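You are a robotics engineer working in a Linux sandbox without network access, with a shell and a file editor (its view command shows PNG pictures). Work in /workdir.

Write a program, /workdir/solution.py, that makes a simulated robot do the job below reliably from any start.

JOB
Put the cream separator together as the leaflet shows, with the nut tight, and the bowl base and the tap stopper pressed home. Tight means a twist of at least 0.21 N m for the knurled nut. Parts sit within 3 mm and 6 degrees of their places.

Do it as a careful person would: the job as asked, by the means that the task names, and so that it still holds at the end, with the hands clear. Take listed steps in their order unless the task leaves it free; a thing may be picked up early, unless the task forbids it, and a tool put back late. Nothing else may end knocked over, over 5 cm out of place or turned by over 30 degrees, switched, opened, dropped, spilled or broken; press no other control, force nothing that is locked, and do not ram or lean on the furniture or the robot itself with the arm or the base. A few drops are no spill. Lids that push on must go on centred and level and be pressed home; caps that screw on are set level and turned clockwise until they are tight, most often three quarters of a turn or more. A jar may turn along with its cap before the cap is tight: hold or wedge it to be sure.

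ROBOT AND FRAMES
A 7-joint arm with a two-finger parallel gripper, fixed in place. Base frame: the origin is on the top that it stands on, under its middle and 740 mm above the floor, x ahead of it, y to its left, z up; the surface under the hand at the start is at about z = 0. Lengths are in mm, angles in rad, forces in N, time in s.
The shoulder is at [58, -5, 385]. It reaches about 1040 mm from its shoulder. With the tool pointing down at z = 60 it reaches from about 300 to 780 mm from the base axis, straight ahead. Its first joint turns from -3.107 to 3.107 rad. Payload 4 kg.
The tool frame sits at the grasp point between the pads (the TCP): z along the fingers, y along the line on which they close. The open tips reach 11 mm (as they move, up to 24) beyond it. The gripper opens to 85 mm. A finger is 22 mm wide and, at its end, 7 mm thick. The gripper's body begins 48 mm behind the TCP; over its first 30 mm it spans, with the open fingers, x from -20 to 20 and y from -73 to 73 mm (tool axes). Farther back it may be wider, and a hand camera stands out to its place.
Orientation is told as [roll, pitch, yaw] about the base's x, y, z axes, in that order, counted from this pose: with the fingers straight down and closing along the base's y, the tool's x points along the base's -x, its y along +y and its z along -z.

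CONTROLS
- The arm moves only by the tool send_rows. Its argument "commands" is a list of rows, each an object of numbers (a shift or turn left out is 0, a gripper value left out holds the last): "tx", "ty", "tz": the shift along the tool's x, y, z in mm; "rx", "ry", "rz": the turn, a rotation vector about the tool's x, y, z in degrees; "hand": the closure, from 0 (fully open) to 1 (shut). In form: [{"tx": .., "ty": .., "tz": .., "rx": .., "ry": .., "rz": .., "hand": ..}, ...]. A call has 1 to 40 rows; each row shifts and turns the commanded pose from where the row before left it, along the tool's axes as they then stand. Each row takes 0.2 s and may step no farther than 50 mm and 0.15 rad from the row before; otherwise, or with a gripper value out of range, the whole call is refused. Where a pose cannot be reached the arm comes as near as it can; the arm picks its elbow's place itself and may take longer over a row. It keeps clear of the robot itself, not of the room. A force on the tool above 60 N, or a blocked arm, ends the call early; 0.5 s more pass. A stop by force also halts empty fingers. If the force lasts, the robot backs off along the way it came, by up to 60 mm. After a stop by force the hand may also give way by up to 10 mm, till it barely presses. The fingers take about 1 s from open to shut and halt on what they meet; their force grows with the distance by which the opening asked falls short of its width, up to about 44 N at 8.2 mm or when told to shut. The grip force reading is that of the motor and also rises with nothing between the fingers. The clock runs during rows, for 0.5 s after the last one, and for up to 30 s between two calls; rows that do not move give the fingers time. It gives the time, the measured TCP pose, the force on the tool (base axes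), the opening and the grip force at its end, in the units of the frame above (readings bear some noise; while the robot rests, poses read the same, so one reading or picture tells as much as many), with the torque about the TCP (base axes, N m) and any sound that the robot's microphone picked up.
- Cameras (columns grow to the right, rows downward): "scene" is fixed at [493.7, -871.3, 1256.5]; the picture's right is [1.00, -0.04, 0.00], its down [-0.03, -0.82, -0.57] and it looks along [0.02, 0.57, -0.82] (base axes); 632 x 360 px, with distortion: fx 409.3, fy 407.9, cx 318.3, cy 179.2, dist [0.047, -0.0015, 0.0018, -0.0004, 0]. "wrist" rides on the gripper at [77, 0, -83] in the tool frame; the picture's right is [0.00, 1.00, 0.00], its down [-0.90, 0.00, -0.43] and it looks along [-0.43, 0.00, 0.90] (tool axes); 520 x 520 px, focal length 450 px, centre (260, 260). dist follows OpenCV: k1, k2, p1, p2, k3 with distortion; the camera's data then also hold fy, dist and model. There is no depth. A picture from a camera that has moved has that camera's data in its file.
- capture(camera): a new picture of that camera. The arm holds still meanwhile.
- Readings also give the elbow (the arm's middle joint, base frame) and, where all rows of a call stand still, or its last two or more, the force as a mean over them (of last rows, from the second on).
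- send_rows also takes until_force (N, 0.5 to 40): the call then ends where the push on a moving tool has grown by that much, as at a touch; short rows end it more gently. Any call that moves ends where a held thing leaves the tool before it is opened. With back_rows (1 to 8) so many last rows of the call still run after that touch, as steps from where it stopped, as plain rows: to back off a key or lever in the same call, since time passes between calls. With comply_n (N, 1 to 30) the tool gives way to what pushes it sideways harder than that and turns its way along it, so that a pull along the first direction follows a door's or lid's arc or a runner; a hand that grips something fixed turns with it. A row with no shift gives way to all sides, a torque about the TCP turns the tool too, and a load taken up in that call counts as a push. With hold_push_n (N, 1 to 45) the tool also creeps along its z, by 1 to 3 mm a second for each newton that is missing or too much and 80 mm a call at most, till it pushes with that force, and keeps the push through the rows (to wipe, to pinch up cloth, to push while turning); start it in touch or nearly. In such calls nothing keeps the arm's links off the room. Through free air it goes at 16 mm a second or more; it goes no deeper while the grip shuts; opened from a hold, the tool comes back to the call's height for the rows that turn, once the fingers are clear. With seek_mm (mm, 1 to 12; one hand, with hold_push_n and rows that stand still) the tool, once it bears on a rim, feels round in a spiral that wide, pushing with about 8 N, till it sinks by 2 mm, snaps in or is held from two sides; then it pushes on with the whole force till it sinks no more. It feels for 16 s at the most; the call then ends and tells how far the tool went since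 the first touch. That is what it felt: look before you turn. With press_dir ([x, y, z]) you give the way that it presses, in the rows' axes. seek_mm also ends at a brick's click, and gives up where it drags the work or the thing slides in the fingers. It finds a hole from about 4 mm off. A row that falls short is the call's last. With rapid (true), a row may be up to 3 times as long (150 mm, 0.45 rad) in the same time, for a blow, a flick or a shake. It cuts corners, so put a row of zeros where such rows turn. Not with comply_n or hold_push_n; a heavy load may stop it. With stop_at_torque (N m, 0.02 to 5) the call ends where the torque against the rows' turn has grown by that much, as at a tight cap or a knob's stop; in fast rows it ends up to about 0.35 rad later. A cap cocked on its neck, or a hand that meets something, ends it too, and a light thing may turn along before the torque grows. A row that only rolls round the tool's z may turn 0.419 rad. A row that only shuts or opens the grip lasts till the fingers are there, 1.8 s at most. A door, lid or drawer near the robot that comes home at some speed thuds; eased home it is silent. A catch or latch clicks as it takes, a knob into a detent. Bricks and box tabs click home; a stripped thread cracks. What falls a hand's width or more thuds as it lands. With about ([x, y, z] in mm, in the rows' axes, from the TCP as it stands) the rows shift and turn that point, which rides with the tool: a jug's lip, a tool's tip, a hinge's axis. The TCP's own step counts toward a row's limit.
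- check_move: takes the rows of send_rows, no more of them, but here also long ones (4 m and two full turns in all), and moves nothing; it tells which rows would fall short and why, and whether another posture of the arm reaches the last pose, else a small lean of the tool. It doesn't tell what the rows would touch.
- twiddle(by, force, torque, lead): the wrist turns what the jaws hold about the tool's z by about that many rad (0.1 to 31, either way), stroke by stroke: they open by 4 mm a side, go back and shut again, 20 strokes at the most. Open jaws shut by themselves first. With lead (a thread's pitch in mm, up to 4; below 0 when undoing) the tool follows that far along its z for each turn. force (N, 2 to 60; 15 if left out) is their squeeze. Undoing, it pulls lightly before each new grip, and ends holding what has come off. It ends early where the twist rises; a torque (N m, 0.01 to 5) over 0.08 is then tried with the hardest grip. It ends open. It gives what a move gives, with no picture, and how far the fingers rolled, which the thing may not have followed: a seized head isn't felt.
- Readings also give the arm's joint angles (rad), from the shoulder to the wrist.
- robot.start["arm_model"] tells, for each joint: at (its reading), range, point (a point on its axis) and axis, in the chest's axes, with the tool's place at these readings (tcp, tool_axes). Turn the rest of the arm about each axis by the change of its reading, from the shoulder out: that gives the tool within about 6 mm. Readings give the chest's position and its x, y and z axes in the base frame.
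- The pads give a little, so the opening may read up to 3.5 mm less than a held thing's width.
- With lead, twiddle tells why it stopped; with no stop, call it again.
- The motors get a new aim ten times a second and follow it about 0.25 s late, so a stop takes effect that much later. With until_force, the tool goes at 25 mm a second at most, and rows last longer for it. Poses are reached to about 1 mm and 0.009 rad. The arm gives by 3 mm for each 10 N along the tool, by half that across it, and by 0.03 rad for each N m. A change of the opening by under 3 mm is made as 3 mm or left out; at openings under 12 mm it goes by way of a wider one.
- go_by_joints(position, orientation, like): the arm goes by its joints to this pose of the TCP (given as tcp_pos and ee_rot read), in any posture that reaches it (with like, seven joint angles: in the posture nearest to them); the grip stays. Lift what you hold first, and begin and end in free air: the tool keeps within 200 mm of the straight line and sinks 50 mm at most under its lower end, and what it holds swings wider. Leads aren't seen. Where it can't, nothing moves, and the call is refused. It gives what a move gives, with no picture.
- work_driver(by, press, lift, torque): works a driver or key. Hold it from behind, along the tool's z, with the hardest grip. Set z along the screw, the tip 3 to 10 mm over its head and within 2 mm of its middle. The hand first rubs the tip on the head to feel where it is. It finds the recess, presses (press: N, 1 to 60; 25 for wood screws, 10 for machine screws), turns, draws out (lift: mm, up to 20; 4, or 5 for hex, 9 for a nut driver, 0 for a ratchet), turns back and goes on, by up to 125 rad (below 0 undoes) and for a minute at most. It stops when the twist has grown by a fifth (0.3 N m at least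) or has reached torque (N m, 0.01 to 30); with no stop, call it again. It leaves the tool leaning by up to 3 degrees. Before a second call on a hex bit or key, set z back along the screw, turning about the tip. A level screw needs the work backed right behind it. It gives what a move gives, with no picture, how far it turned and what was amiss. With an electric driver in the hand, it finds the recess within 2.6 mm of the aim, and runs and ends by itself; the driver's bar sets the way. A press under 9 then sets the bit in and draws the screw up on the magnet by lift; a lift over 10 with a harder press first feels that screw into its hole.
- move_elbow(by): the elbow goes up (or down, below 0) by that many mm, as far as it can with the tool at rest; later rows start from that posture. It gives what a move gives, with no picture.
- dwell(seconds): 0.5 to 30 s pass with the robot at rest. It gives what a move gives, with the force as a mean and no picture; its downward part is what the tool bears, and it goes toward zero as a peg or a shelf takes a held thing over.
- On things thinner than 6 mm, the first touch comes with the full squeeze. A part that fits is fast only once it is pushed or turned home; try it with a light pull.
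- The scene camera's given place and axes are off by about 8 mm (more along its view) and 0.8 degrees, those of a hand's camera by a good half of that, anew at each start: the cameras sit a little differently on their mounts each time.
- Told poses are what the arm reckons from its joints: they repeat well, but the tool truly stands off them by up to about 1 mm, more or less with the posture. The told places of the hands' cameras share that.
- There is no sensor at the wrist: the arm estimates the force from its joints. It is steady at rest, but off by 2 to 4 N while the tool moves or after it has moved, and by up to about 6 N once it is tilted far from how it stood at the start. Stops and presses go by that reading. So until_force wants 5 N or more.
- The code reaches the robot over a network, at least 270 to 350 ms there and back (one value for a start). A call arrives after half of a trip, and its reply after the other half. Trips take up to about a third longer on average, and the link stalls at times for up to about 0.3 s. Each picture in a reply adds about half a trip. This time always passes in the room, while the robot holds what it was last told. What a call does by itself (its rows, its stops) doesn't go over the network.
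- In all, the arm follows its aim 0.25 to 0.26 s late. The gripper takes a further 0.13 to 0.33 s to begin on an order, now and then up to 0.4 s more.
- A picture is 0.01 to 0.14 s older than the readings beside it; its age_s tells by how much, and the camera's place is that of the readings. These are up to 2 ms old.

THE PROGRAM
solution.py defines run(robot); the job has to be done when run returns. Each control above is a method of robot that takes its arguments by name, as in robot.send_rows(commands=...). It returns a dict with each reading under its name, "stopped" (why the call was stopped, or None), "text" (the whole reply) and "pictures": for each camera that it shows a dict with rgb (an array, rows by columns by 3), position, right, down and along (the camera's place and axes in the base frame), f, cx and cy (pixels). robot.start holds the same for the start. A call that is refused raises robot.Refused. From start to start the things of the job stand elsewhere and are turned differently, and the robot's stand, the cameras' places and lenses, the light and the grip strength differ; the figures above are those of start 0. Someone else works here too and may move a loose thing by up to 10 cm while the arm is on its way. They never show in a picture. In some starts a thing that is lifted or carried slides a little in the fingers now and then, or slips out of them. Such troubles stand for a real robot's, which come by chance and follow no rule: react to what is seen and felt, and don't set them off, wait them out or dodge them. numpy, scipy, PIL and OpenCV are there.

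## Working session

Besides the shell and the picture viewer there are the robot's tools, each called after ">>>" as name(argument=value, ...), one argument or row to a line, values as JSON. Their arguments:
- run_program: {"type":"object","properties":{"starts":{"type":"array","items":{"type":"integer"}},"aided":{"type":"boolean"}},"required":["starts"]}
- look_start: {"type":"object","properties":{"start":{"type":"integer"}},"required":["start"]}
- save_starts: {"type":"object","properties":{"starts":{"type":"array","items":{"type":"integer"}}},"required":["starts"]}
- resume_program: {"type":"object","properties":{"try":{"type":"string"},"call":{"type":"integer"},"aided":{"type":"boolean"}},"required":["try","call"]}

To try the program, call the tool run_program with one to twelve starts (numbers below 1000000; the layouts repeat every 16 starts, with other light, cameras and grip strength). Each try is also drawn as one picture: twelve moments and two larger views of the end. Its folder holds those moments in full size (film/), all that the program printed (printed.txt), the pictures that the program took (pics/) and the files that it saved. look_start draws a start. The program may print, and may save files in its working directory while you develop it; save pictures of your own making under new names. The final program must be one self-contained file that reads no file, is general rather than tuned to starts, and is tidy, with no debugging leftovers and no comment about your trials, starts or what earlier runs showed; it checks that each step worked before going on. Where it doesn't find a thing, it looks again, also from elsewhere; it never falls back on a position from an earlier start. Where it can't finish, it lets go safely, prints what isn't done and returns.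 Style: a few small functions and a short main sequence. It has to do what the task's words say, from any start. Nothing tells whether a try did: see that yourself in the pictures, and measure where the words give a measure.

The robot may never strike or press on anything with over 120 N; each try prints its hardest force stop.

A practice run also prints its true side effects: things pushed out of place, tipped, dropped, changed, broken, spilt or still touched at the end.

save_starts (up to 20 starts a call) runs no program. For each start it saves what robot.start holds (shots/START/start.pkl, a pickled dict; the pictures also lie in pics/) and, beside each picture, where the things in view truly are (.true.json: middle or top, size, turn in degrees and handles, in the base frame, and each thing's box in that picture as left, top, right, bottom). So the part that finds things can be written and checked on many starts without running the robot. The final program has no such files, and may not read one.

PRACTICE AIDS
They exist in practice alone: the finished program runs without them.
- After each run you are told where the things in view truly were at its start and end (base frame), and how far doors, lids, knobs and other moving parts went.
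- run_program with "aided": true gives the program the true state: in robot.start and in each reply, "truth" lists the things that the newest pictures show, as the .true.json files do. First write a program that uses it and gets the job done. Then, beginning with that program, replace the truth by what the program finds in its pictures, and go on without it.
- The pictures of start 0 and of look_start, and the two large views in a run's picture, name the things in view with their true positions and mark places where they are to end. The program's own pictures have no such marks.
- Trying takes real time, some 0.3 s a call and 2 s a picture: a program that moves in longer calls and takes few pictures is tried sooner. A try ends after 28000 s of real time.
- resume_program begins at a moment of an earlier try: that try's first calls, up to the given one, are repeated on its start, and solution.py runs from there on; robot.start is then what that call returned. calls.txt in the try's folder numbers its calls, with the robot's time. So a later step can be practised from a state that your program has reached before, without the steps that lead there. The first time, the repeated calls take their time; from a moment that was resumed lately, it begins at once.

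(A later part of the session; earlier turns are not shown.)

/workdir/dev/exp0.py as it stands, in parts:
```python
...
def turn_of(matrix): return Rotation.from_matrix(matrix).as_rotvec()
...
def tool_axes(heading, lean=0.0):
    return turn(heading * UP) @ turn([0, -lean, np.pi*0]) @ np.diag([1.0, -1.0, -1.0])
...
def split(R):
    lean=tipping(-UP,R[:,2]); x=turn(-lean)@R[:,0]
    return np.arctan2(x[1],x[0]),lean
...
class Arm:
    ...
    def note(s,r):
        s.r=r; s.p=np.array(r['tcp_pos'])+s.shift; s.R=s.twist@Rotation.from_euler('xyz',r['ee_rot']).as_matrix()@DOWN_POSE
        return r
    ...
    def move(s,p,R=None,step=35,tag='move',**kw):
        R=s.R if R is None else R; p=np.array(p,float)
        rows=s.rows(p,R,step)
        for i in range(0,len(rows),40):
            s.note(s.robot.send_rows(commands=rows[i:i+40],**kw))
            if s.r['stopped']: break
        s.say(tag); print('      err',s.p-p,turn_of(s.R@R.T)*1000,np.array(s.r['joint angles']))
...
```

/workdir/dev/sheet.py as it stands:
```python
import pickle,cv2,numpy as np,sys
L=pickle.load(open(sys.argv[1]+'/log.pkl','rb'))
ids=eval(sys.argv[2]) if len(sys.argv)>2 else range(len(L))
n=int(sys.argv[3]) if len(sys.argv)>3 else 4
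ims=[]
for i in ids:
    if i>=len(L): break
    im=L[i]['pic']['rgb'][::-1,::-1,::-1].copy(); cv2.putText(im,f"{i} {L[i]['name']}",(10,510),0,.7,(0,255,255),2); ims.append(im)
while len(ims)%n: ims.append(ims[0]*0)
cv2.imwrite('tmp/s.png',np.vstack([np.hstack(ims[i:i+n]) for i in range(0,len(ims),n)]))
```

View /workdir/tmp/s.png

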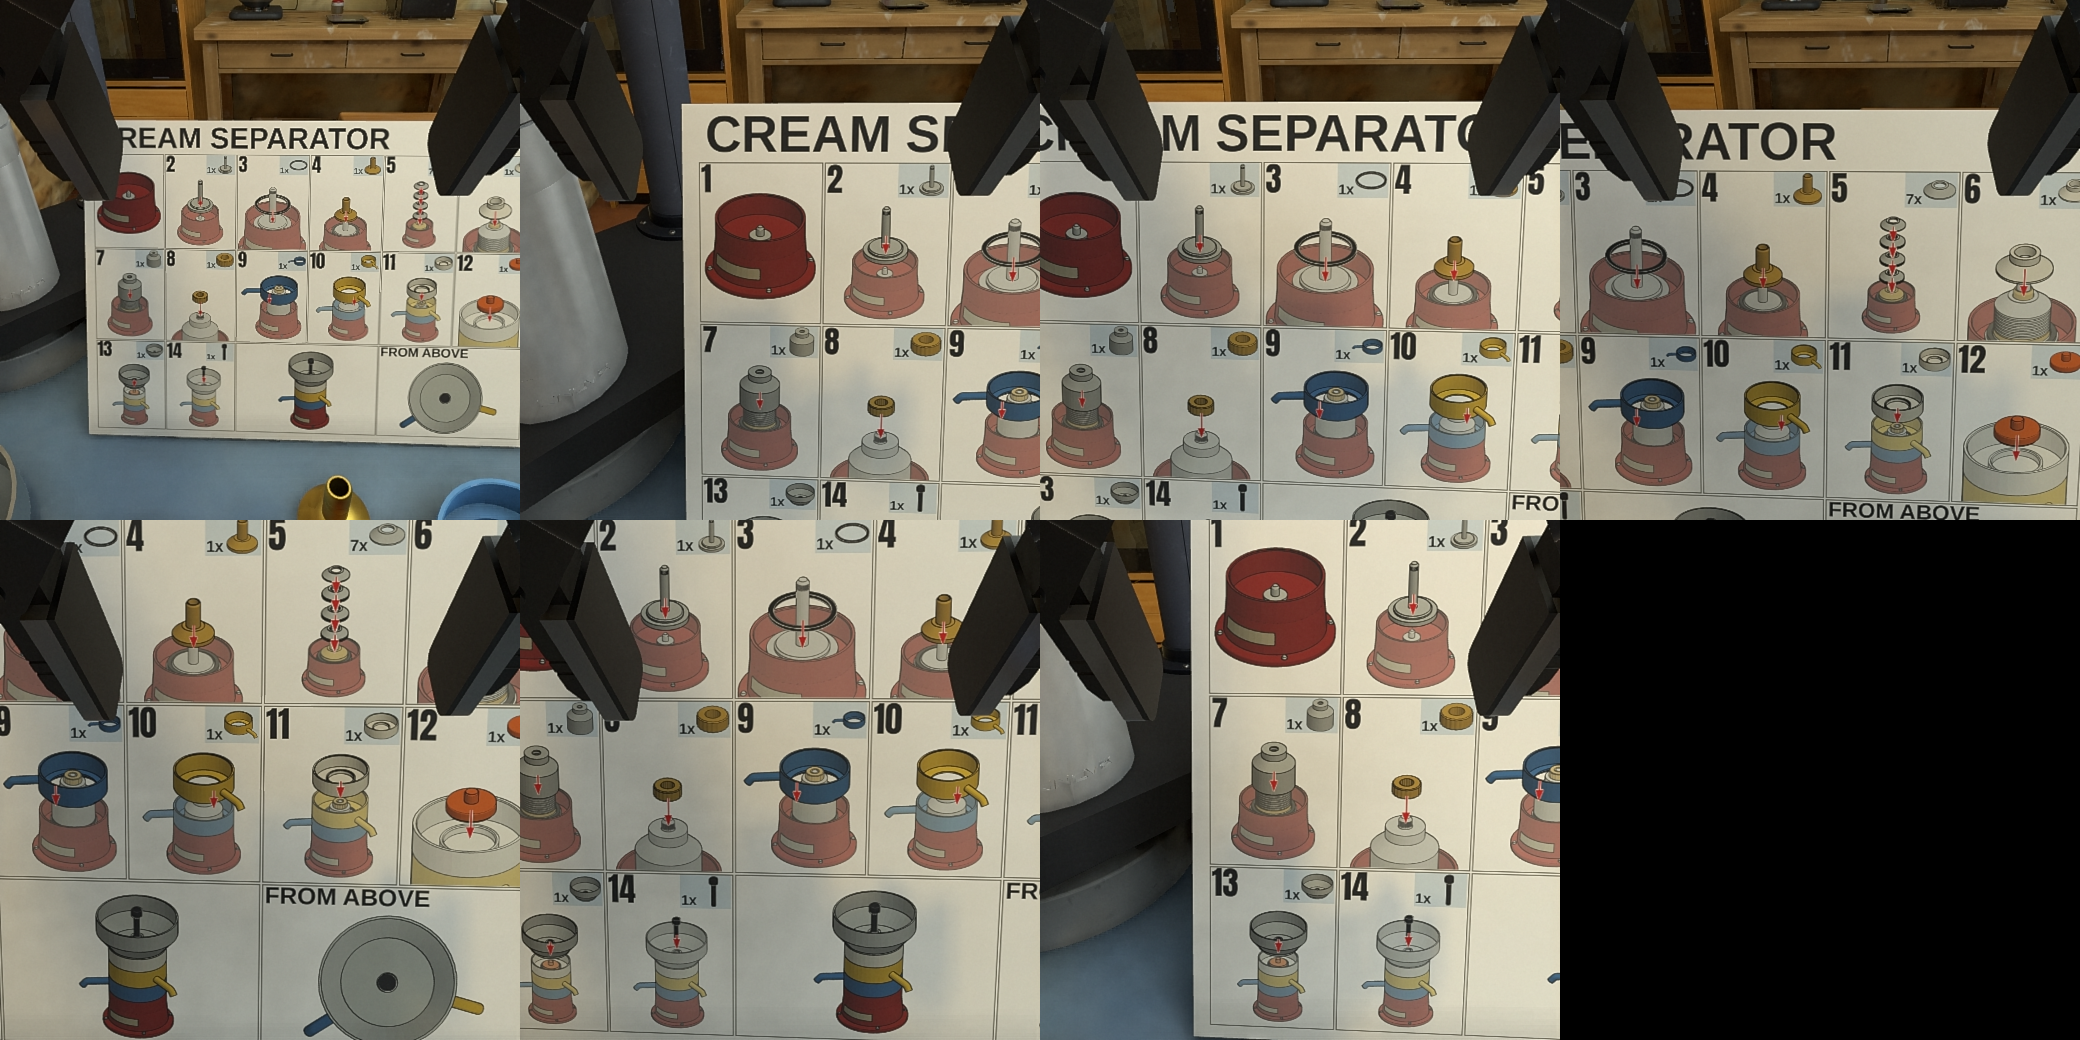

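```bash
cd /workdir && cp solution.py dev/exp0_full.py && cat dev/exp0.py > solution.py && cat >> solution.py <<'E'
def run(robot):
    A=Arm(robot)
    A.move([520,0,250],tool_axes(0.0))
    p0=A.p.copy(); R0=A.R.copy()
    def rep(tag,r):
        A.note(r); print(tag,(R0.T@(A.p-p0)).round(2),(turn_of(R0.T@A.R)*1000).round(1),r['joint angles'],r['ft_force'],r['clock'])
    for i in range(12): rep(f'tx {0.3*(i+1):.1f}',robot.send_rows(commands=[dict(tx=0.3)]))
    for i in range(12): rep(f'tx {3.6-0.3*(i+1):.1f}',robot.send_rows(commands=[dict(tx=-0.3)]))
    for i in range(3): rep('still',robot.send_rows(commands=[dict(tx=0)]*3))
    for i in range(10): rep(f'ry {(i+1)*2}',robot.send_rows(commands=[dict(ry=np.degrees(0.002))]))
    for i in range(10): rep(f'ry {20-(i+1)*2}',robot.send_rows(commands=[dict(ry=-np.degrees(0.002))]))
    for k in ('tx','ty','tz'):
        for s in (1,-1):
            for d in (30,4):
                rep(f'  out {k} {s*d}',robot.send_rows(commands=[{k:s*d}]))
                rep(f'back {k} {s*d}',robot.send_rows(commands=[{k:-s*d}]))
    for k in ('rx','ry','rz'):
        for s in (1,-1):
            rep(f'there and back {k} {s}',robot.send_rows(commands=[{k:s*5},{k:-s*5}]))
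    for k in ('tx','ty','tz'):
        for s in (1,-1):
            rep(f'there and back {k} {s}',robot.send_rows(commands=[{k:s*5},{k:-s*5}]))
E
```

```text
(no output)
```

>>> run_program(
  starts=[0],
)

```text
start 0: the program ran to its end; ended at 94 s after 84 calls; force stops 0; side effects: none; picture: runs/009_start0/film.png
truly, at the start (base frame, mm): sealing ring middle [333.0, -416.0, 20.0], turned 48.0 degrees; milk distributor middle [424.0, 105.0, 28.0], turned 39.0 degrees; bowl disc middle [389.0, -361.0, 27.0], turned 48.0 degrees; bowl disc middle [441.0, -303.0, 27.0], turned 48.0 degrees; bowl disc middle [493.0, -245.0, 27.0], turned 48.0 degrees; bowl disc middle [546.0, -187.0, 27.0], turned 48.0 degrees; bowl disc middle [333.0, -311.0, 27.0], turned 48.0 degrees; bowl disc middle [385.0, -253.0, 27.0], turned 48.0 degrees; bowl disc middle [437.0, -195.0, 27.0], turned 48.0 degrees; top disc middle [489.0, -137.0, 31.0], turned 48.0 degrees; bowl hood middle [584.0, -52.0, 34.0], turned 51.0 degrees; milk spout middle [567.0, 176.0, 21.0], turned -72.0 degrees; cream spout middle [765.0, 391.0, 23.0], turned 140.0 degrees; float chamber middle [381.0, -66.0, 19.0], turned 47.0 degrees; float middle [901.0, 200.0, 12.0], turned 141.0 degrees; milk tank middle [244.0, -152.0, 37.0], turned 47.0 degrees
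truly, at the end (base frame, mm): sealing ring middle [333.0, -416.0, 20.0], turned 48.0 degrees; milk distributor middle [424.0, 105.0, 28.0], turned 39.0 degrees; bowl disc middle [389.0, -361.0, 27.0], turned 48.0 degrees; bowl disc middle [441.0, -303.0, 27.0], turned 48.0 degrees; bowl disc middle [493.0, -245.0, 27.0], turned 48.0 degrees; bowl disc middle [546.0, -187.0, 27.0], turned 48.0 degrees; bowl disc middle [333.0, -311.0, 27.0], turned 48.0 degrees; bowl disc middle [385.0, -253.0, 27.0], turned 48.0 degrees; bowl disc middle [437.0, -195.0, 27.0], turned 48.0 degrees; top disc middle [489.0, -137.0, 31.0], turned 48.0 degrees; bowl hood middle [584.0, -52.0, 34.0], turned 51.0 degrees; milk spout middle [567.0, 176.0, 21.0], turned -72.0 degrees; cream spout middle [765.0, 391.0, 23.0], turned 140.0 degrees; float chamber middle [381.0, -66.0, 19.0], turned 47.0 degrees; float middle [901.0, 200.0, 12.0], turned 141.0 degrees; milk tank middle [244.0, -152.0, 37.0], turned 47.0 degrees
 -1.3] 70.5
  out tz 30 [ 0.76  0.02 29.9 ] [0.  0.  7.2] [-0.044, 0.571, -0.058, 1.731, 0.038, 0.843, -0.035] [-1.3, 0.3, 0.1] 71.5
back tz 30 [ 0.2 -0.  -0.7] [0.  2.  7.2] [-0.045, 0.522, -0.059, 1.696, 0.033, 0.923, -0.031] [-0.3, 1.0, -0.6] 72.5
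  out tz 4 [ 0.61 -0.18  4.  ] [0.  0.  7.2] [-0.045, 0.531, -0.059, 1.7, 0.033, 0.915, -0.033] [-0.2, 0.9, -0.2] 73.5
back tz 4 [ 0.1 -0.1 -0.7] [0.  2.  7.2] [-0.045, 0.522, -0.059, 1.696, 0.033, 0.925, -0.031] [-0.1, 0.6, -0.4] 74.5
  out tz -30 [ -0.26  -0.42 -30.5 ] [0.  2.  7.2] [-0.047, 0.48, -0.061, 1.655, 0.03, 1.007, -0.028] [-0.4, 1.2, -1.2] 75.5
back tz -30 [ 0.3 -0.2 -0.1] [0.  0.  7.2] [-0.045, 0.525, -0.058, 1.695, 0.033, 0.925, -0.031] [-1.4, 0.2, -0.2] 76.5
  out tz -4 [-0.11 -0.22 -4.6 ] [0.  2.  7.2] [-0.045, 0.517, -0.058, 1.691, 0.031, 0.934, -0.031] [-0.2, 1.1, -1.6] 77.5
back tz -4 [ 0.1  0.1 -0.2] [0.  0.  7.2] [-0.045, 0.524, -0.058, 1.696, 0.033, 0.925, -0.031] [-0.7, 1.9, 0.5] 78.5
there and back rx 1 [ 1. -0. -1.] [-1.   9.   5.2] [-0.047, 0.52, -0.059, 1.7, 0.031, 0.916, -0.028] [-1.0, 0.9, 0.1] 79.9
there and back rx -1 [ 0.6 -0.3 -0.7] [-2.   7.   5.2] [-0.044, 0.52, -0.058, 1.702, 0.033, 0.915, -0.03] [-0.5, 0.2, -1.8] 81.2
there and back ry 1 [-0.4 -0.  -0.1] [-2.   7.   5.2] [-0.044, 0.518, -0.056, 1.705, 0.033, 0.913, -0.03] [-1.4, -0.1, -0.2] 82.5
there and back ry -1 [ 0.2  0.1 -0.2] [-2.  -2.   5.2] [-0.044, 0.525, -0.056, 1.695, 0.033, 0.927, -0.03] [-0.6, -0.1, -0.6] 83.7
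there and back rz 1 [ 0.1  0.1 -0.2] [-2.  -2.   5.2] [-0.044, 0.525, -0.056, 1.695, 0.033, 0.927, -0.028] [-0.6, 0.2, 0.1] 84.9
there and back rz -1 [ 0.1 -0.  -0.9] [-2.   5.   5.2] [-0.042, 0.52, -0.056, 1.7, 0.033, 0.92, -0.03] [-1.2, 0.4, -0.3] 86.2
there and back tx 1 [ 0.6 -0.1 -0.1] [-2.   4.   5.2] [-0.042, 0.522, -0.056, 1.698, 0.033, 0.92, -0.03] [-1.4, 0.1, 0.0] 87.4
there and back tx -1 [ 0.3 -0.2 -0.1] [-2.   4.   5.2] [-0.042, 0.522, -0.056, 1.7, 0.033, 0.92, -0.03] [-2.0, 0.6, -0.2] 88.6
there and back ty 1 [0.3 0.  0.1] [-2.   4.   5.2] [-0.042, 0.522, -0.054, 1.7, 0.033, 0.918, -0.03] [-2.1, -0.4, -0.2] 89.8
there and back ty -1 [ 0.3 -0.1  0.3] [-2.   4.   5.2] [-0.042, 0.522, -0.056, 1.7, 0.031, 0.918, -0.028] [-1.8, 1.2, -0.7] 91.0
there and back tz 1 [ 0.2 -0.2 -0.4] [-2.   4.   5.2] [-0.042, 0.52, -0.054, 1.7, 0.031, 0.92, -0.03] [-1.3, -0.6, -1.1] 92.2
there and back tz -1 [ 0.5 -0.2 -0.2] [-2.   4.   5.2] [-0.042, 0.522, -0.054, 1.698, 0.031, 0.92, -0.03] [-1.9, -1.0, 0.1] 93.4
```

```bash
cd /workdir && head -72 runs/009_start0/printed.txt | cut -c1-150
```

```text
move           t=5.6 p=[519.6  -0.4 250.1] F=[-0.5, -0.4, 0.2] M=[0.08, -0.14, 0.01] w=85.0 g=0.1 stop=None {"joints allow a turn about the tool's z o
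      err [-0.4 -0.4  0.1] [4.   2.   1.59] [-0.05  0.53 -0.07  1.7   0.04  0.93 -0.03]
tx 0.3 [-0.1 -0.  -0.1] [-0. -0. -2.] [-0.052, 0.524, -0.068, 1.696, 0.038, 0.923, -0.028] [-0.5, -0.4, 0.0] 6.6
tx 0.6 [ 0.9  0.  -0.2] [-0. -0. -2.] [-0.051, 0.527, -0.068, 1.693, 0.038, 0.925, -0.028] [-0.3, -0.5, -0.4] 7.6
tx 0.9 [ 0.9  0.  -0.3] [-0. -0. -2.] [-0.051, 0.527, -0.068, 1.693, 0.038, 0.925, -0.028] [-0.3, -0.5, -0.4] 8.6
tx 1.2 [ 0.9  0.  -0.3] [-0. -0. -2.] [-0.051, 0.527, -0.068, 1.693, 0.038, 0.925, -0.028] [-0.4, -0.6, -0.4] 9.6
tx 1.5 [ 2.  -0.1 -0. ] [-0.  2. -2.] [-0.051, 0.527, -0.068, 1.689, 0.038, 0.927, -0.028] [0.6, -0.9, -0.5] 10.7
tx 1.8 [ 1.5 -0.1 -0.1] [-0. -0. -2.] [-0.051, 0.527, -0.068, 1.689, 0.038, 0.927, -0.028] [0.3, -0.9, -0.7] 11.7
tx 2.1 [ 1.5 -0.1 -0. ] [-0. -0. -2.] [-0.051, 0.527, -0.068, 1.689, 0.038, 0.927, -0.028] [0.3, -0.9, -0.7] 12.7
tx 2.4 [2.5  0.   0.19] [-0. -0. -2.] [-0.051, 0.529, -0.068, 1.686, 0.038, 0.929, -0.028] [0.2, -0.7, -1.0] 13.7
tx 2.7 [ 2.5   0.   -0.01] [-0. -0. -2.] [-0.051, 0.529, -0.068, 1.686, 0.038, 0.929, -0.028] [0.2, -0.7, -1.0] 14.7
tx 3.0 [ 2.5 -0.1  0.1] [-0. -0. -2.] [-0.051, 0.529, -0.068, 1.686, 0.038, 0.929, -0.028] [0.2, -0.6, -1.0] 15.7
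tx 3.3 [ 3.7   0.11 -0.01] [-0. -0. -2.] [-0.051, 0.531, -0.068, 1.682, 0.038, 0.93, -0.028] [0.2, -0.4, -1.3] 16.7
tx 3.6 [ 3.7   0.11 -0.01] [-0. -0. -2.] [-0.051, 0.531, -0.068, 1.684, 0.038, 0.93, -0.028] [0.1, -0.4, -1.3] 17.7
tx 3.3 [ 3.7   0.11 -0.01] [-0. -0. -2.] [-0.051, 0.531, -0.068, 1.684, 0.038, 0.93, -0.028] [0.2, -0.4, -1.3] 18.7
tx 3.0 [ 3.7   0.11 -0.01] [-0. -0. -2.] [-0.051, 0.531, -0.068, 1.684, 0.038, 0.93, -0.028] [0.2, -0.5, -1.2] 19.7
tx 2.7 [ 2.5 -0.1 -0. ] [-0. -0. -2.] [-0.051, 0.529, -0.068, 1.688, 0.038, 0.929, -0.028] [0.7, -0.8, -1.1] 20.7
tx 2.4 [ 2.5 -0.1  0.1] [-0. -0. -2.] [-0.051, 0.529, -0.068, 1.688, 0.038, 0.929, -0.028] [0.7, -0.8, -1.0] 21.8
tx 2.1 [ 2.5 -0.1  0.1] [-0. -0. -2.] [-0.051, 0.529, -0.068, 1.688, 0.038, 0.929, -0.028] [0.7, -0.8, -1.0] 22.8
tx 1.8 [ 1.5 -0.1  0.1] [-0. -0. -2.] [-0.051, 0.527, -0.068, 1.691, 0.038, 0.927, -0.028] [1.4, -0.7, -0.9] 23.8
tx 1.5 [ 1.5 -0.1  0.1] [-0. -0. -2.] [-0.051, 0.527, -0.068, 1.691, 0.038, 0.927, -0.028] [1.4, -0.7, -0.9] 24.8
tx 1.2 [ 1.5 -0.1  0.1] [-0. -0. -2.] [-0.051, 0.527, -0.068, 1.691, 0.038, 0.927, -0.028] [1.5, -0.7, -1.0] 25.8
tx 0.9 [ 1.5 -0.1  0.1] [-0. -0. -2.] [-0.051, 0.527, -0.068, 1.691, 0.038, 0.927, -0.028] [1.4, -0.7, -0.9] 26.8
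tx 0.6 [ 0.7 -0.2 -0.2] [-0. -0. -2.] [-0.051, 0.525, -0.068, 1.695, 0.038, 0.925, -0.028] [1.6, -0.7, 0.0] 27.8
tx 0.3 [ 0.7 -0.2 -0.1] [-0. -0. -2.] [-0.051, 0.525, -0.068, 1.695, 0.038, 0.925, -0.028] [1.5, -0.7, -0.1] 28.8
tx 0.0 [ 0.7 -0.2 -0.1] [-0. -0. -2.] [-0.051, 0.525, -0.068, 1.695, 0.038, 0.925, -0.028] [1.5, -0.7, -0.1] 29.8
still [ 0.7 -0.2 -0.1] [-0. -0. -2.] [-0.051, 0.525, -0.068, 1.695, 0.038, 0.925, -0.028] [1.6, -0.7, -0.2] 31.2
still [ 0.7 -0.2 -0.1] [-0. -0. -2.] [-0.051, 0.525, -0.068, 1.695, 0.038, 0.925, -0.028] [1.6, -0.7, -0.1] 32.6
still [ 0.7 -0.2 -0.1] [-0. -0. -2.] [-0.051, 0.525, -0.068, 1.695, 0.038, 0.925, -0.028] [1.5, -0.7, -0.1] 34.0
ry 2 [ 0.7 -0.2 -0.1] [-0. -0. -2.] [-0.051, 0.525, -0.068, 1.695, 0.038, 0.925, -0.028] [1.5, -0.7, -0.1] 35.0
ry 4 [ 0.8 -0.2 -0.2] [-0.   9.   8.1] [-0.051, 0.52, -0.065, 1.703, 0.038, 0.911, -0.037] [1.0, -0.7, 0.1] 36.0
ry 6 [ 0.7 -0.2 -0.1] [-2.   9.   6.2] [-0.051, 0.52, -0.065, 1.703, 0.038, 0.911, -0.035] [1.0, -0.7, 0.0] 37.0
ry 8 [ 0.7 -0.2 -0.1] [-2.   9.   6.2] [-0.051, 0.52, -0.065, 1.703, 0.038, 0.911, -0.035] [1.0, -0.7, 0.1] 38.0
ry 10 [ 0.6 -0.2 -0.1] [-2.   9.   6.2] [-0.051, 0.52, -0.065, 1.703, 0.038, 0.911, -0.035] [1.0, -0.7, 0.1] 39.0
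ry 12 [ 0.7 -0.2 -0.1] [-2.   9.   6.2] [-0.051, 0.52, -0.065, 1.703, 0.038, 0.911, -0.035] [1.0, -0.7, 0.1] 40.0
ry 14 [ 0.3 -0.2  0. ] [-2.1 18.   7.1] [-0.051, 0.515, -0.065, 1.714, 0.038, 0.899, -0.037] [0.2, -0.5, 0.6] 41.1
ry 16 [ 0.6 -0.2 -0.1] [-2.1 18.   7.1] [-0.051, 0.515, -0.065, 1.714, 0.038, 0.899, -0.037] [0.2, -0.5, 0.6] 42.1
ry 18 [ 0.5 -0.2 -0.1] [-2.1 18.   7.1] [-0.051, 0.515, -0.065, 1.714, 0.038, 0.899, -0.037] [0.2, -0.5, 0.7] 43.1
ry 20 [ 0.5 -0.2 -0.1] [-2.1 18.   7.1] [-0.051, 0.515, -0.065, 1.714, 0.038, 0.899, -0.037] [0.1, -0.5, 0.6] 44.1
ry 18 [ 0.6 -0.2 -0.1] [-2.1 18.   7.1] [-0.051, 0.515, -0.065, 1.714, 0.038, 0.899, -0.037] [0.1, -0.5, 0.7] 45.1
ry 16 [ 0.5 -0.2 -0.1] [-2.1 18.   7.1] [-0.051, 0.515, -0.065, 1.714, 0.038, 0.899, -0.037] [0.2, -0.5, 0.6] 46.1
ry 14 [ 0.5 -0.2 -0.1] [-2.1 18.   7.1] [-0.051, 0.515, -0.065, 1.714, 0.038, 0.899, -0.037] [0.2, -0.5, 0.6] 47.2
ry 12 [ 0.6 -0.2 -0.1] [-2.1 18.   7.1] [-0.051, 0.515, -0.065, 1.714, 0.038, 0.899, -0.037] [0.2, -0.5, 0.7] 48.2
ry 10 [ 0.5 -0.2 -0.1] [-2.1 18.   7.1] [-0.051, 0.515, -0.065, 1.714, 0.038, 0.899, -0.037] [0.2, -0.5, 0.6] 49.2
ry 8 [ 0.8 -0.2 -0.1] [-0.   9.   7.1] [-0.051, 0.52, -0.065, 1.703, 0.038, 0.911, -0.035] [0.3, 0.0, 0.2] 50.2
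ry 6 [ 0.6 -0.2 -0. ] [-2.   9.   7.2] [-0.051, 0.52, -0.065, 1.703, 0.038, 0.911, -0.035] [0.2, 0.0, 0.2] 51.2
ry 4 [ 0.7 -0.2 -0.1] [-2.   9.   7.2] [-0.051, 0.52, -0.065, 1.703, 0.038, 0.911, -0.035] [0.3, 0.1, 0.2] 52.2
ry 2 [ 0.7 -0.2 -0.1] [-2.   9.   7.2] [-0.051, 0.52, -0.065, 1.703, 0.038, 0.911, -0.035] [0.2, 0.0, 0.2] 53.2
ry 0 [ 0.5 -0.2 -0. ] [0.  1.  7.2] [-0.051, 0.525, -0.065, 1.695, 0.037, 0.925, -0.035] [0.1, -0.1, 0.4] 54.2
  out tx 30 [30.2  -0.25 -0.36] [ 0.  -1.   7.2] [-0.044, 0.583, -0.061, 1.585, 0.037, 0.977, -0.035] [-1.8, -0.2, -1.0] 55.2
back tx 30 [-0.1 -0.1  0.2] [0.  2.  9.2] [-0.049, 0.524, -0.065, 1.7, 0.037, 0.92, -0.035] [-1.7, 0.0, -0.4] 56.2
  out tx 4 [3.9  0.01 0.09] [0.  1.  7.2] [-0.049, 0.532, -0.063, 1.682, 0.037, 0.93, -0.035] [-2.1, -0.2, -1.1] 57.2
back tx 4 [ 0.5 -0.2  0.2] [0.  1.  7.2] [-0.049, 0.524, -0.065, 1.696, 0.037, 0.923, -0.035] [-1.3, -1.0, -1.2] 58.2
  out tx -30 [-29.8    0.15  -0.64] [0.  3.  9.2] [-0.054, 0.464, -0.066, 1.801, 0.035, 0.874, -0.035] [-1.4, 0.4, -0.8] 59.2
back tx -30 [-0.1 -0.1 -0.3] [-1.   0.   7.2] [-0.047, 0.525, -0.063, 1.695, 0.037, 0.925, -0.033] [-0.7, 0.2, -1.1] 60.4
  out tx -4 [-3.7  -0.11 -0.09] [-1.   0.   7.2] [-0.049, 0.517, -0.063, 1.71, 0.035, 0.916, -0.035] [-0.3, 0.5, -0.9] 61.4
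back tx -4 [ 0.1 -0.1 -0.2] [-1.   0.   7.2] [-0.049, 0.524, -0.063, 1.696, 0.035, 0.925, -0.033] [-0.6, 0.1, -0.9] 62.4
  out ty 30 [ 0.25 30.3  -0.52] [1.  0.  7.2] [-0.113, 0.525, -0.059, 1.691, 0.031, 0.927, 0.037] [-1.8, 1.1, -0.7] 63.4
back ty 30 [ 0.5 -0.1 -0.2] [-2.   0.   8.2] [-0.045, 0.524, -0.061, 1.695, 0.037, 0.923, -0.037] [-1.1, -0.1, 0.5] 64.4
  out ty 4 [ 0.09  3.5  -0.11] [-1.   0.   7.2] [-0.056, 0.524, -0.061, 1.696, 0.035, 0.923, -0.024] [-1.5, 0.1, 0.0] 65.4
back ty 4 [-0.1 -0.5 -0.1] [-2.   0.   8.2] [-0.047, 0.524, -0.061, 1.696, 0.035, 0.923, -0.035] [-1.5, -1.1, 0.0] 66.5
  out ty -30 [ -0.25 -30.3    0.22] [-4.   0.   9.2] [0.019, 0.525, -0.063, 1.695, 0.038, 0.925, -0.103] [-2.1, 0.4, -1.1] 67.5
back ty -30 [-0.2  0.2  0.4] [2.  0.  7.2] [-0.049, 0.524, -0.061, 1.698, 0.033, 0.922, -0.03] [-1.4, 0.7, -0.9] 68.5
  out ty -4 [ 0.11 -4.3   0.22] [-2.   0.   7.2] [-0.037, 0.524, -0.061, 1.696, 0.035, 0.923, -0.042] [-1.5, -0.4, -1.3] 69.5
back ty -4 [-0.2 -0.1  0.3] [0.  0.  7.2] [-0.047, 0.524, -0.061, 1.698, 0.033, 0.922, -0.031] [-1.9, 0.9, -1.3] 70.5
  out tz 30 [ 0.76  0.02 29.9 ] [0.  0.  7.2] [-0.044, 0.571, -0.058, 1.731, 0.038, 0.843, -0.035] [-1.3, 0.3, 0.1] 71.5
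back tz 30 [ 0.2 -0.  -0.7] [0.  2.  7.2] [-0.045, 0.522, -0.059, 1.696, 0.033, 0.923, -0.031] [-0.3, 1.0, -0.6] 72.5
  out tz 4 [ 0.61 -0.18  4.  ] [0.  0.  7.2] [-0.045, 0.531, -0.059, 1.7, 0.033, 0.915, -0.033] [-0.2, 0.9, -0.2] 73.5
back tz 4 [ 0.1 -0.1 -0.7] [0.  2.  7.2] [-0.045, 0.522, -0.059, 1.696, 0.033, 0.925, -0.031] [-0.1, 0.6, -0.4] 74.5
  out tz -30 [ -0.26  -0.42 -30.5 ] [0.  2.  7.2] [-0.047, 0.48, -0.061, 1.655, 0.03, 1.007, -0.028] [-0.4, 1.2, -1.2] 75.5
back tz -30 [ 0.3 -0.2 -0.1] [0.  0.  7.2] [-0.045, 0.525, -0.058, 1.695, 0.033, 0.925, -0.031] [-1.4, 0.2, -0.2] 76.5
  out tz -4 [-0.11 -0.22 -4.6 ] [0.  2.  7.2] [-0.045, 0.517, -0.058, 1.691, 0.031, 0.934, -0.031] [-0.2, 1.1, -1.6] 77.5
```

```bash
cd /workdir && cat > tmp/t.py <<'E'
import pickle,numpy as np,json,glob
np.set_printoptions(precision=1,suppress=True,linewidth=200)
for s in (0,1,2,5):
    st=pickle.load(open(f'shots/{s}/start.pkl','rb'))
    m=st['arm_model']; P=np.array(m['point'])
    if s==0: print(m); print([k for k in st])
    print(s,st['chest position'],np.linalg.norm(np.diff(np.r_[P,[m['tcp']]],axis=0),axis=1), np.linalg.norm(P[3]-P[1]),np.linalg.norm(P[5]-P[3]),np.linalg.norm(P[5]-m['tcp']),P[1]+st['chest position'])
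for s in range(16):
    T=json.load(open(glob.glob(f'shots/{s}/pics/*scene.true.json')[0]))['things']
    d={}
    for t in T: d.setdefault(t['name'],[]).append(t['centre'])
    print(s,' '.join(f"{k.split()[-1][:4] if k not in ('milk spout','cream spout','top disc') else k[:4]}:{max(np.hypot(c[0],c[1]) for c in v):.0f}/{np.degrees(np.arctan2(v[0][1],v[0][0])):.0f}"+(f'x{len(v)}' if len(v)>1 else '') for k,v in d.items()))
E
python3 tmp/t.py; grep -o "joints allow.*" runs/009_start0/printed.txt | head -1
```

```text
{'at': [-0.43755, 0.40561, -0.95033, 1.65527, 0.34383, 1.25838, 2.55987], 'range': [[-3.05433, 3.05433], [-2.19911, 2.19911], [-3.05433, 3.05433], [0.03491, 2.53073], [-3.05433, 3.05433], [-2.04204, 2.04204], [-3.05433, 3.05433]], 'point': [[60.0, 0.0, -128.3], [57.7, -4.9, 0.0], [130.2, -45.8, 193.3], [202.7, -75.6, 388.7], [365.7, 38.7, 326.9], [449.9, 94.3, 294.5], [450.0, 94.6, 127.1]], 'axis': [[0.0, 0.0, 1.0], [0.4238, 0.9058, 0.0], [-0.3574, 0.1672, -0.9188], [-0.4308, 0.8434, 0.3211], [-0.7955, -0.5229, 0.3061], [-0.5492, 0.8357, 0.0001], [-0.001, -0.0008, 1.0]], 'slides': [False, False, False, False, False, False, False], 'tcp': [450.1, 94.7, -15.0], 'tool_axes': [[-1.0, 0.0003, -0.001], [0.0003, 1.0, 0.0008], [0.001, 0.0008, -1.0]]}
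['stopped', 'text', 'clock', 'tcp_pos', 'ee_rot', 'ft_force', 'moment', 'gripper_width', 'grip_force', 'joint angles', 'elbow', 'chest position', 'chest axes', 'pictures', 'arm_model']
0 [0.0, 0.0, 384.8] [128.4 210.5 210.5 208.5 106.  167.4 142.1] 420.8457912347467 314.40020674293453 309.5003231016084 [ 57.7  -4.9 384.8]
1 [-0.0, -0.0, 384.9] [128.4 210.5 210.6 208.5 105.8 167.5 142. ] 420.85754121792803 314.3467034979053 309.5002584813137 [ 58.7  -5.2 384.9]
2 [0.1, -0.0, 384.9] [128.4 210.6 210.4 208.6 105.9 167.5 142. ] 420.822539795577 314.4244583361797 309.5002100160838 [ 61.5  -5.2 384.9]
5 [0.1, -0.1, 384.9] [128.4 210.6 210.4 208.5 106.  167.4 142.1] 420.79127842672784 314.4830838057907 309.50008077543373 [ 56.2  -3.8 384.9]
0 ring:533/-51 dist:437/14 disc:577/-43x7 top :508/-16 hood:586/-5 milk:594/17 crea:859/27 cham:387/-10 floa:923/13 tank:287/-32
1 ring:525/-53 dist:600/-6 disc:579/-45x7 top :510/-17 hood:910/14 milk:670/14 crea:837/26 cham:372/-1 floa:863/7 tank:305/-32
2 ring:522/-8 dist:564/37 disc:588/1x7 top :521/28 hood:840/53 milk:633/61 crea:863/70 cham:378/39 floa:921/57 tank:283/10
3 ring:502/-50 dist:632/-7 disc:589/-41x7 top :524/-13 hood:818/3 milk:661/17 crea:829/27 cham:388/3 floa:891/12 tank:243/-27
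4 ring:528/-51 dist:664/-9 disc:590/-43x7 top :523/-16 hood:845/7 milk:625/15 crea:777/20 cham:408/-4 floa:926/13 tank:313/-33
5 ring:518/-52 dist:609/-4 disc:578/-43x7 top :510/-15 hood:861/8 milk:686/14 crea:819/20 cham:383/-10 floa:957/11 tank:284/-36
6 ring:508/-53 dist:422/17 disc:563/-45x7 top :496/-16 hood:769/9 milk:602/23 crea:886/23 cham:343/-5 floa:842/4 tank:266/-34
7 ring:544/-51 dist:608/0 disc:594/-43x7 top :525/-17 hood:762/3 milk:644/18 crea:769/29 cham:410/-6 floa:874/16 tank:287/-35
8 ring:537/-53 dist:598/-4 disc:591/-45x7 top :522/-18 hood:832/9 milk:650/12 crea:841/30 cham:415/-4 floa:800/15 tank:257/-39
9 ring:532/-52 dist:685/-3 disc:592/-44x7 top :524/-17 hood:750/3 milk:603/17 crea:774/21 cham:393/0 floa:937/19 tank:271/-32
10 ring:525/-52 dist:601/-8 disc:573/-44x7 top :504/-16 hood:845/8 milk:690/15 crea:862/22 cham:397/-2 floa:936/12 tank:283/-35
11 ring:541/-49 dist:460/-5 disc:604/-40x7 top :536/-14 hood:808/7 milk:679/13 crea:847/23 cham:333/-0 floa:918/14 tank:270/-40
12 ring:505/-51 dist:561/-6 disc:582/-42x7 top :517/-14 hood:764/6 milk:632/18 crea:857/23 cham:382/2 floa:893/12 tank:293/-32
13 ring:519/-53 dist:601/-1 disc:562/-45x7 top :493/-16 hood:830/10 milk:596/18 crea:805/27 cham:390/5 floa:934/11 tank:287/-32
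14 ring:525/-59 dist:604/-11 disc:549/-50x7 top :478/-22 hood:767/5 milk:611/13 crea:831/22 cham:354/-17 floa:913/10 tank:265/-54
15 ring:517/-50 dist:626/-6 disc:579/-41x7 top :512/-13 hood:852/10 milk:584/18 crea:796/27 cham:388/10 floa:926/13 tank:268/-24
joints allow a turn about the tool's z of": [4.014, -4.014]}
```

```bash
cd /workdir && cat > dev/core.py <<'E'
import cv2
import numpy as np
from scipy.optimize import least_squares
from scipy.spatial.transform import Rotation

UP = np.array([0.0, 0.0, 1.0])
FLIP = np.diag([1.0, -1.0, -1.0])
SHOULDER = np.array([58.0, 0.0, 385.0])
UPPER_ARM, FOREARM, HAND = 421.0, 314.0, 309.5
CAMERA_AT = np.array([76.9, 0.0, -83.3])
CAMERA_AXES = np.array([[0, 1, 0], [-0.9026, 0, -0.4305], [-0.4305, 0, 0.9026]]).T


class Trouble(Exception):
    """A step went wrong."""


def turn(vector):
    return Rotation.from_rotvec(vector).as_matrix()


def turn_of(matrix):
    return Rotation.from_matrix(matrix).as_rotvec()


def wrap(angle):
    return (angle + np.pi) % (2 * np.pi) - np.pi


def level(angle):
    return np.stack([np.cos(angle), np.sin(angle), 0 * angle], -1)


def bearing(point):
    return np.arctan2(point[1], point[0] - SHOULDER[0])


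def at_height(point, z):
    return np.array([point[0], point[1], z], float)


def tool_axes(heading, lean=0.0, roll=0.0):
    """The camera's side faces the heading; the fingers lean toward it."""
    return Rotation.from_euler("ZYX", [heading, -lean, roll]).as_matrix() @ FLIP


def tool_angles(axes):
    return Rotation.from_matrix(axes @ FLIP).as_euler("ZYX") * [1, -1, 1]


def tip_reach(opening):
    """How far the finger tips stand beyond the TCP."""
    return np.sqrt(57.5**2 - (opening / 2 - 5.5) ** 2) - 33


def posture(point, axes):
    wrist = point - HAND * axes[:, 2] - SHOULDER
    span = np.linalg.norm(wrist)
    if not 260 < span < 722:
        return None
    out = level(np.arctan2(wrist[1], wrist[0]))
    bend = np.arccos((span**2 + FOREARM**2 - UPPER_ARM**2) / (2 * span * FOREARM))
    pitch = np.arcsin(wrist[2] / span) - bend
    forearm = out * np.cos(pitch) + UP * np.sin(pitch)
    hinge = np.cross(forearm, axes[:, 2])
    fifth = np.arctan2(hinge @ np.cross(np.cross(UP, out), forearm), hinge @ np.cross(UP, out))
    sixth = np.arccos(forearm @ axes[:, 2])
    seventh = np.arctan2(hinge @ axes[:, 0], -hinge @ axes[:, 1])
    return span, fifth, sixth, seventh


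class Arm:
    def __init__(self, robot):
        self.robot = robot
        self.note(robot.start)
        self.aim = self.point, self.axes

    def note(self, reply):
        self.reply = reply
        self.point = np.array(reply["tcp_pos"], float)
        self.axes = Rotation.from_euler("xyz", reply["ee_rot"]).as_matrix() @ np.diag([-1.0, 1.0, -1.0])
        self.opening = reply["gripper_width"]
        return reply

    def rows_to(self, point, axes, step):
        start, start_axes = self.aim
        first, last = tool_angles(start_axes), tool_angles(axes)
        rolled = bearing(start) + self.reply["joint angles"][6]
        first[0] = rolled + wrap(first[0] - rolled)
        last[0] = bearing(point) + wrap(last[0] - bearing(point))
        count = int(max(np.linalg.norm(point - start) / step, np.abs(last - first).sum() / 0.14)) + 1
        poses = [(start + u * (point - start), tool_axes(*first + u * (last - first))) for u in np.linspace(0, 1, count + 1)]
        names = "tx", "ty", "tz", "rx", "ry", "rz"
        return [dict(zip(names, np.r_[a.T @ (q - p), np.degrees(turn_of(a.T @ b))].tolist()))
                for (p, a), (q, b) in zip(poses, poses[1:])]

    def send(self, point, axes=None, step=40, **options):
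        axes = self.aim[1] if axes is None else axes
        point = np.array(point, float)
        rows = self.rows_to(point, axes, step)
        for i in range(0, len(rows), 40):
            if self.note(self.robot.send_rows(commands=rows[i:i + 40], **options))["stopped"]:
                break
        off, askew = self.point - point, turn_of(self.axes @ axes.T)
        there = np.linalg.norm(off) < 2 and np.linalg.norm(askew) < 0.02 and not self.reply["stopped"]
        share = 0.25 if there else 1
        self.aim = point + share * off, turn(share * askew) @ axes
        return there

    def move(self, point, axes=None, step=40):
        axes = self.aim[1] if axes is None else axes
        if not any(self.send(point, axes, step) for _ in range(3)):
            raise Trouble("the arm did not get where it was sent")

    def grip(self, opening):
        self.note(self.robot.send_rows(commands=[{"hand": float(np.clip(1 - opening / 85, 0, 1))}]))
E
cat > dev/exp1.py <<'E'
import pickle
np.set_printoptions(precision=2,suppress=True,linewidth=200)
LOG=[]
def say(A,t):
    r=A.reply; print(f"{t:10s} t={r['clock']} p={A.point} F={r['ft_force']} M={r['moment']} w={r['gripper_width']} g={r['grip_force']} stop={r['stopped']}", {k:v for k,v in r.items() if k not in ('stopped','text','clock','tcp_pos','ee_rot','ft_force','moment','gripper_width','grip_force','joint angles','elbow','chest position','chest axes','truth','pictures') and not k.startswith('joints allow')} or '')
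def look(A,name):
    r=A.robot.capture(camera='wrist'); pic=r['pictures']['wrist']
    LOG.append(dict(name=name,pic=pic,r={k:v for k,v in A.reply.items() if k!='pictures'},truth=r.get('truth')))
    pickle.dump(LOG,open('log.pkl','wb')); print('   look',len(LOG)-1,name)
    return r.get('truth') or []
def tell(T,name):
    for t in T:
        if t['name']==name: print('   TRUTH',name,t['centre'],t['yaw'],t['tilt'],t['foot_top_z'])
H=np.array([512.25,45.74,0])
def pick(A,name,c,tip,w,heading,lean=0,gap=14,squeeze=9,safe=200,off=0):
    c=np.array([c[0],c[1],0.]); R=tool_axes(heading,lean)
    g=c+R[:,1]*off+UP*tip
    p=g-R[:,2]*tip_reach(w)
    A.move(at_height(A.point,max(safe,A.point[2]))); A.grip(min(85,w+gap)); A.move(at_height(p,safe),R); 
    A.move(p+UP*25,R); A.send(p,R,until_force=8); say(A,name+' down'); print('   post',np.array(posture(p,R) or 0),A.reply['joint angles'])
    A.grip(max(0,w-squeeze)); say(A,'grip'); tell(look(A,name+' gripped'),name)
    held=(R.T@(c-p),R)
    A.move(p+UP*30,step=10); A.move(at_height(p,safe)); say(A,'lifted')
    return held
def place(A,name,held,z0,seat,clear,w,heading,gap=10,force=8,open_=True,over=6,safe=200):
    off,R=held
    R=tool_axes(heading,tool_angles(R)[1])
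    p=H+UP*(seat-z0)-R@off
    A.move(at_height(A.point,max(A.point[2],p[2]+clear+5,safe)))
    A.move(at_height(p,A.point[2]),R); A.move(p+UP*clear,R); tell(look(A,name+' held'),name)
    print('   expect z',p[2],'post',np.array(posture(p,R) or 0),A.reply['joint angles'])
    A.send(p-UP*(over+force*0.3*(over>0)),R,step=10,until_force=force); say(A,'seat')
    if open_:
        A.grip(min(85,w+gap)); say(A,'open'); A.move(at_height(p,A.point[2]+clear),R,step=15); tell(look(A,name+' placed'),name)
    return p,R
def press(A,z,heading=0.1,force=40):
    A.grip(0); R=tool_axes(heading)
    A.move(H+UP*(z+24+8),R); A.send(H+UP*(z+24-25),R,step=10,until_force=force); say(A,'press')
    A.move(H+UP*(z+60),R); say(A,'up')
E
cat dev/core.py dev/exp1.py > solution.py; cat >> solution.py <<'E'
def run(robot):
    A=Arm(robot)
    A.move([520,0,330],tool_axes(0.0))
    h=pick(A,'base',(671.76,45.74),62,14,0.07,gap=25,squeeze=14)
    place(A,'base',h,0,53,30,14,0.1,force=30)
    A.move(H+UP*200)
    press(A,146)
    A.grip(85); look(A,'base pressed')
    h=pick(A,'sealing ring',(332.81,-416.37),16,66,np.radians(48),lean=-0.4,gap=19,squeeze=4)
    tell(look(A,'ring lifted'),'sealing ring')
    place(A,'sealing ring',h,18,61,90,66,0.1,gap=14)
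    A.grip(38); A.move([423,104,200],tool_axes(-0.8)); A.move([423,104,70]); T=look(A,'dist'); tell(T,'milk distributor')
    A.move([423,104,200]); T=look(A,'dist'); tell(T,'milk distributor')
E
```

```text
(no output)
```

>>> run_program(
  starts=[0],
  aided=true,
)

```text
start 0: the program ran to its end; ended at 79 s after 50 calls; force stops 0; side effects: none; picture: runs/010_start0/film.png
truly, at the start (base frame, mm): sealing ring middle [333.0, -416.0, 20.0], turned 48.0 degrees; milk distributor middle [424.0, 105.0, 28.0], turned 39.0 degrees; bowl disc middle [389.0, -361.0, 27.0], turned 48.0 degrees; bowl disc middle [441.0, -303.0, 27.0], turned 48.0 degrees; bowl disc middle [493.0, -245.0, 27.0], turned 48.0 degrees; bowl disc middle [546.0, -187.0, 27.0], turned 48.0 degrees; bowl disc middle [333.0, -311.0, 27.0], turned 48.0 degrees; bowl disc middle [385.0, -253.0, 27.0], turned 48.0 degrees; bowl disc middle [437.0, -195.0, 27.0], turned 48.0 degrees; top disc middle [489.0, -137.0, 31.0], turned 48.0 degrees; bowl hood middle [584.0, -52.0, 34.0], turned 51.0 degrees; milk spout middle [567.0, 176.0, 21.0], turned -72.0 degrees; cream spout middle [765.0, 391.0, 23.0], turned 140.0 degrees; float chamber middle [381.0, -66.0, 19.0], turned 47.0 degrees; float middle [901.0, 200.0, 12.0], turned 141.0 degrees; milk tank middle [244.0, -152.0, 37.0], turned 47.0 degrees
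truly, at the end (base frame, mm): sealing ring middle [333.0, -416.0, 20.0], turned 48.0 degrees; milk distributor middle [424.0, 105.0, 28.0], turned 39.0 degrees; bowl disc middle [389.0, -361.0, 27.0], turned 48.0 degrees; bowl disc middle [441.0, -303.0, 27.0], turned 48.0 degrees; bowl disc middle [493.0, -245.0, 27.0], turned 48.0 degrees; bowl disc middle [546.0, -187.0, 27.0], turned 48.0 degrees; bowl disc middle [333.0, -311.0, 27.0], turned 48.0 degrees; bowl disc middle [385.0, -253.0, 27.0], turned 48.0 degrees; bowl disc middle [437.0, -195.0, 27.0], turned 48.0 degrees; top disc middle [489.0, -137.0, 31.0], turned 48.0 degrees; bowl hood middle [584.0, -52.0, 34.0], turned 51.0 degrees; milk spout middle [567.0, 176.0, 21.0], turned -72.0 degrees; cream spout middle [765.0, 391.0, 23.0], turned 140.0 degrees; float chamber middle [381.0, -66.0, 19.0], turned 47.0 degrees; float middle [901.0, 200.0, 12.0], turned 141.0 degrees; milk tank middle [244.0, -152.0, 37.0], turned 47.0 degrees
ap', 'stopped in row 5': "the force on the tool changed by as much as was asked; the commanded pose now lies on the row's line, as far along as the tool got"}
open       t=27.1 p=[512.6  44.6 137.6] F=[-0.9, 0.3, -1.1] M=[-0.1, -0.01, -0.1] w=24.1 g=0.0 stop=None {'mean force': [-0.49, 0.28, -1.89]}
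   look 2 base placed
press      t=34.8 p=[512.2  45.4 168.8] F=[-2.7, 0.1, 2.6] M=[0.01, -0.13, 0.08] w=0.0 g=33.9 stop=stopped in row 4: the force on the tool changed by as much as was asked; the commanded pose now lies on the row's line, as far along as the tool got {'stopped in row 4': "the force on the tool changed by as much as was asked; the commanded pose now lies on the row's line, as far along as the tool got"}
up         t=35.9 p=[512.   45.6 205.7] F=[-0.7, 0.2, -0.8] M=[0.01, 0.02, -0.09] w=0.0 g=35.3 stop=None 
   look 3 base pressed
sealing ring down t=48.7 p=[ 337.4 -410.8   32.2] F=[-0.8, 0.6, 0.3] M=[-0.05, -0.05, 0.18] w=85.0 g=0.2 stop=None 
   post [487.57   0.82   0.56   0.83] [-0.684, 1.016, 0.079, 1.721, 0.709, 0.522, 0.923]
grip       t=50.3 p=[ 337.3 -410.8   32.4] F=[-0.5, 0.7, 0.1] M=[-0.05, 0.0, 0.2] w=62.6 g=1.2 stop=None {'mean force': [-0.68, 0.68, 0.31]}
   look 4 sealing ring gripped
   TRUTH sealing ring [333.0, -416.0, 20.0] 48.0 0 [18.0, 22.0]
lifted     t=53.8 p=[ 337.4 -410.7  200.3] F=[-1.4, 0.0, -1.4] M=[0.01, -0.12, -0.02] w=61.9 g=0.1 stop=None 
   look 5 ring lifted
   TRUTH sealing ring [333.0, -416.0, 20.0] 48.0 0 [18.0, 22.0]
   look 6 sealing ring held
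   TRUTH sealing ring [333.0, -416.0, 20.0] 48.0 0 [18.0, 22.0]
   expect z 75.1162874852289 post [584.41  -0.     1.16  -0.  ] [0.052, 0.922, -0.093, 1.307, 0.07, 1.319, -0.052]
seat       t=65.5 p=[518.6  46.1  82.4] F=[-0.4, 0.3, 1.7] M=[-0.02, -0.01, 0.27] w=62.3 g=0.1 stop=stopped in row 10: the force on the tool changed by as much as was asked; the commanded pose now lies on the row's line, as far along as the tool got {'stopped in row 10': "the force on the tool changed by as much as was asked; the commanded pose now lies on the row's line, as far along as the tool got"}
open       t=66.9 p=[518.4  46.2  81.8] F=[-1.2, 0.8, -0.8] M=[0.04, 0.0, 0.14] w=79.4 g=0.0 stop=None {'mean force': [-0.68, 0.57, 0.09]}
   look 7 sealing ring placed
   TRUTH sealing ring [333.0, -416.0, 20.0] 48.0 0 [18.0, 22.0]
   look 8 dist
   TRUTH milk distributor [424.0, 105.0, 28.0] 39.0 0 [0.0, 55.0]
   look 9 dist
   TRUTH milk distributor [424.0, 105.0, 28.0] 39.0 0 [0.0, 55.0]
```

```bash
cd /workdir && head -12 runs/010_start0/printed.txt | cut -c1-250; python3 dev/sheet.py runs/010_start0 "[2,3,4,5,6,7]" 3
```

```text
base down  t=13.5 p=[671.   44.7  86.5] F=[-0.4, 0.3, -0.5] M=[-0.17, 0.15, 0.04] w=39.5 g=0.0 stop=None 
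   post [615.56   0.     0.91  -0.  ] [0.024, 1.063, -0.098, 1.18, 0.106, 0.906, -0.07]
grip       t=15.3 p=[671.1  44.9  87. ] F=[-0.5, 0.9, -0.1] M=[-0.22, 0.07, -0.01] w=14.0 g=43.5 stop=None {'mean force': [-0.38, 0.54, -0.36]}
   look 0 base gripped
lifted     t=18.6 p=[671.9  45.7 199.9] F=[0.1, 0.9, -1.6] M=[-0.23, 0.07, -0.06] w=14.0 g=43.7 stop=None 
   look 1 base held
   expect z 139.48043145279965 post [461.01  -0.     0.62  -0.  ] [0.016, 0.656, -0.129, 1.792, 0.127, 0.703, -0.115]
seat       t=25.7 p=[512.7  46.1 136.3] F=[0.3, 0.2, -2.8] M=[-0.1, -0.01, 0.19] w=14.0 g=43.9 stop=stopped in row 5: the force on the tool changed by as much as was asked; the commanded pose now lies on the row's line, as far along as the tool got {
open       t=27.1 p=[512.6  44.6 137.6] F=[-0.9, 0.3, -1.1] M=[-0.1, -0.01, -0.1] w=24.1 g=0.0 stop=None {'mean force': [-0.49, 0.28, -1.89]}
   look 2 base placed
press      t=34.8 p=[512.2  45.4 168.8] F=[-2.7, 0.1, 2.6] M=[0.01, -0.13, 0.08] w=0.0 g=33.9 stop=stopped in row 4: the force on the tool changed by as much as was asked; the commanded pose now lies on the row's line, as far along as the tool got {'
up         t=35.9 p=[512.   45.6 205.7] F=[-0.7, 0.2, -0.8] M=[0.01, 0.02, -0.09] w=0.0 g=35.3 stop=None 
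```

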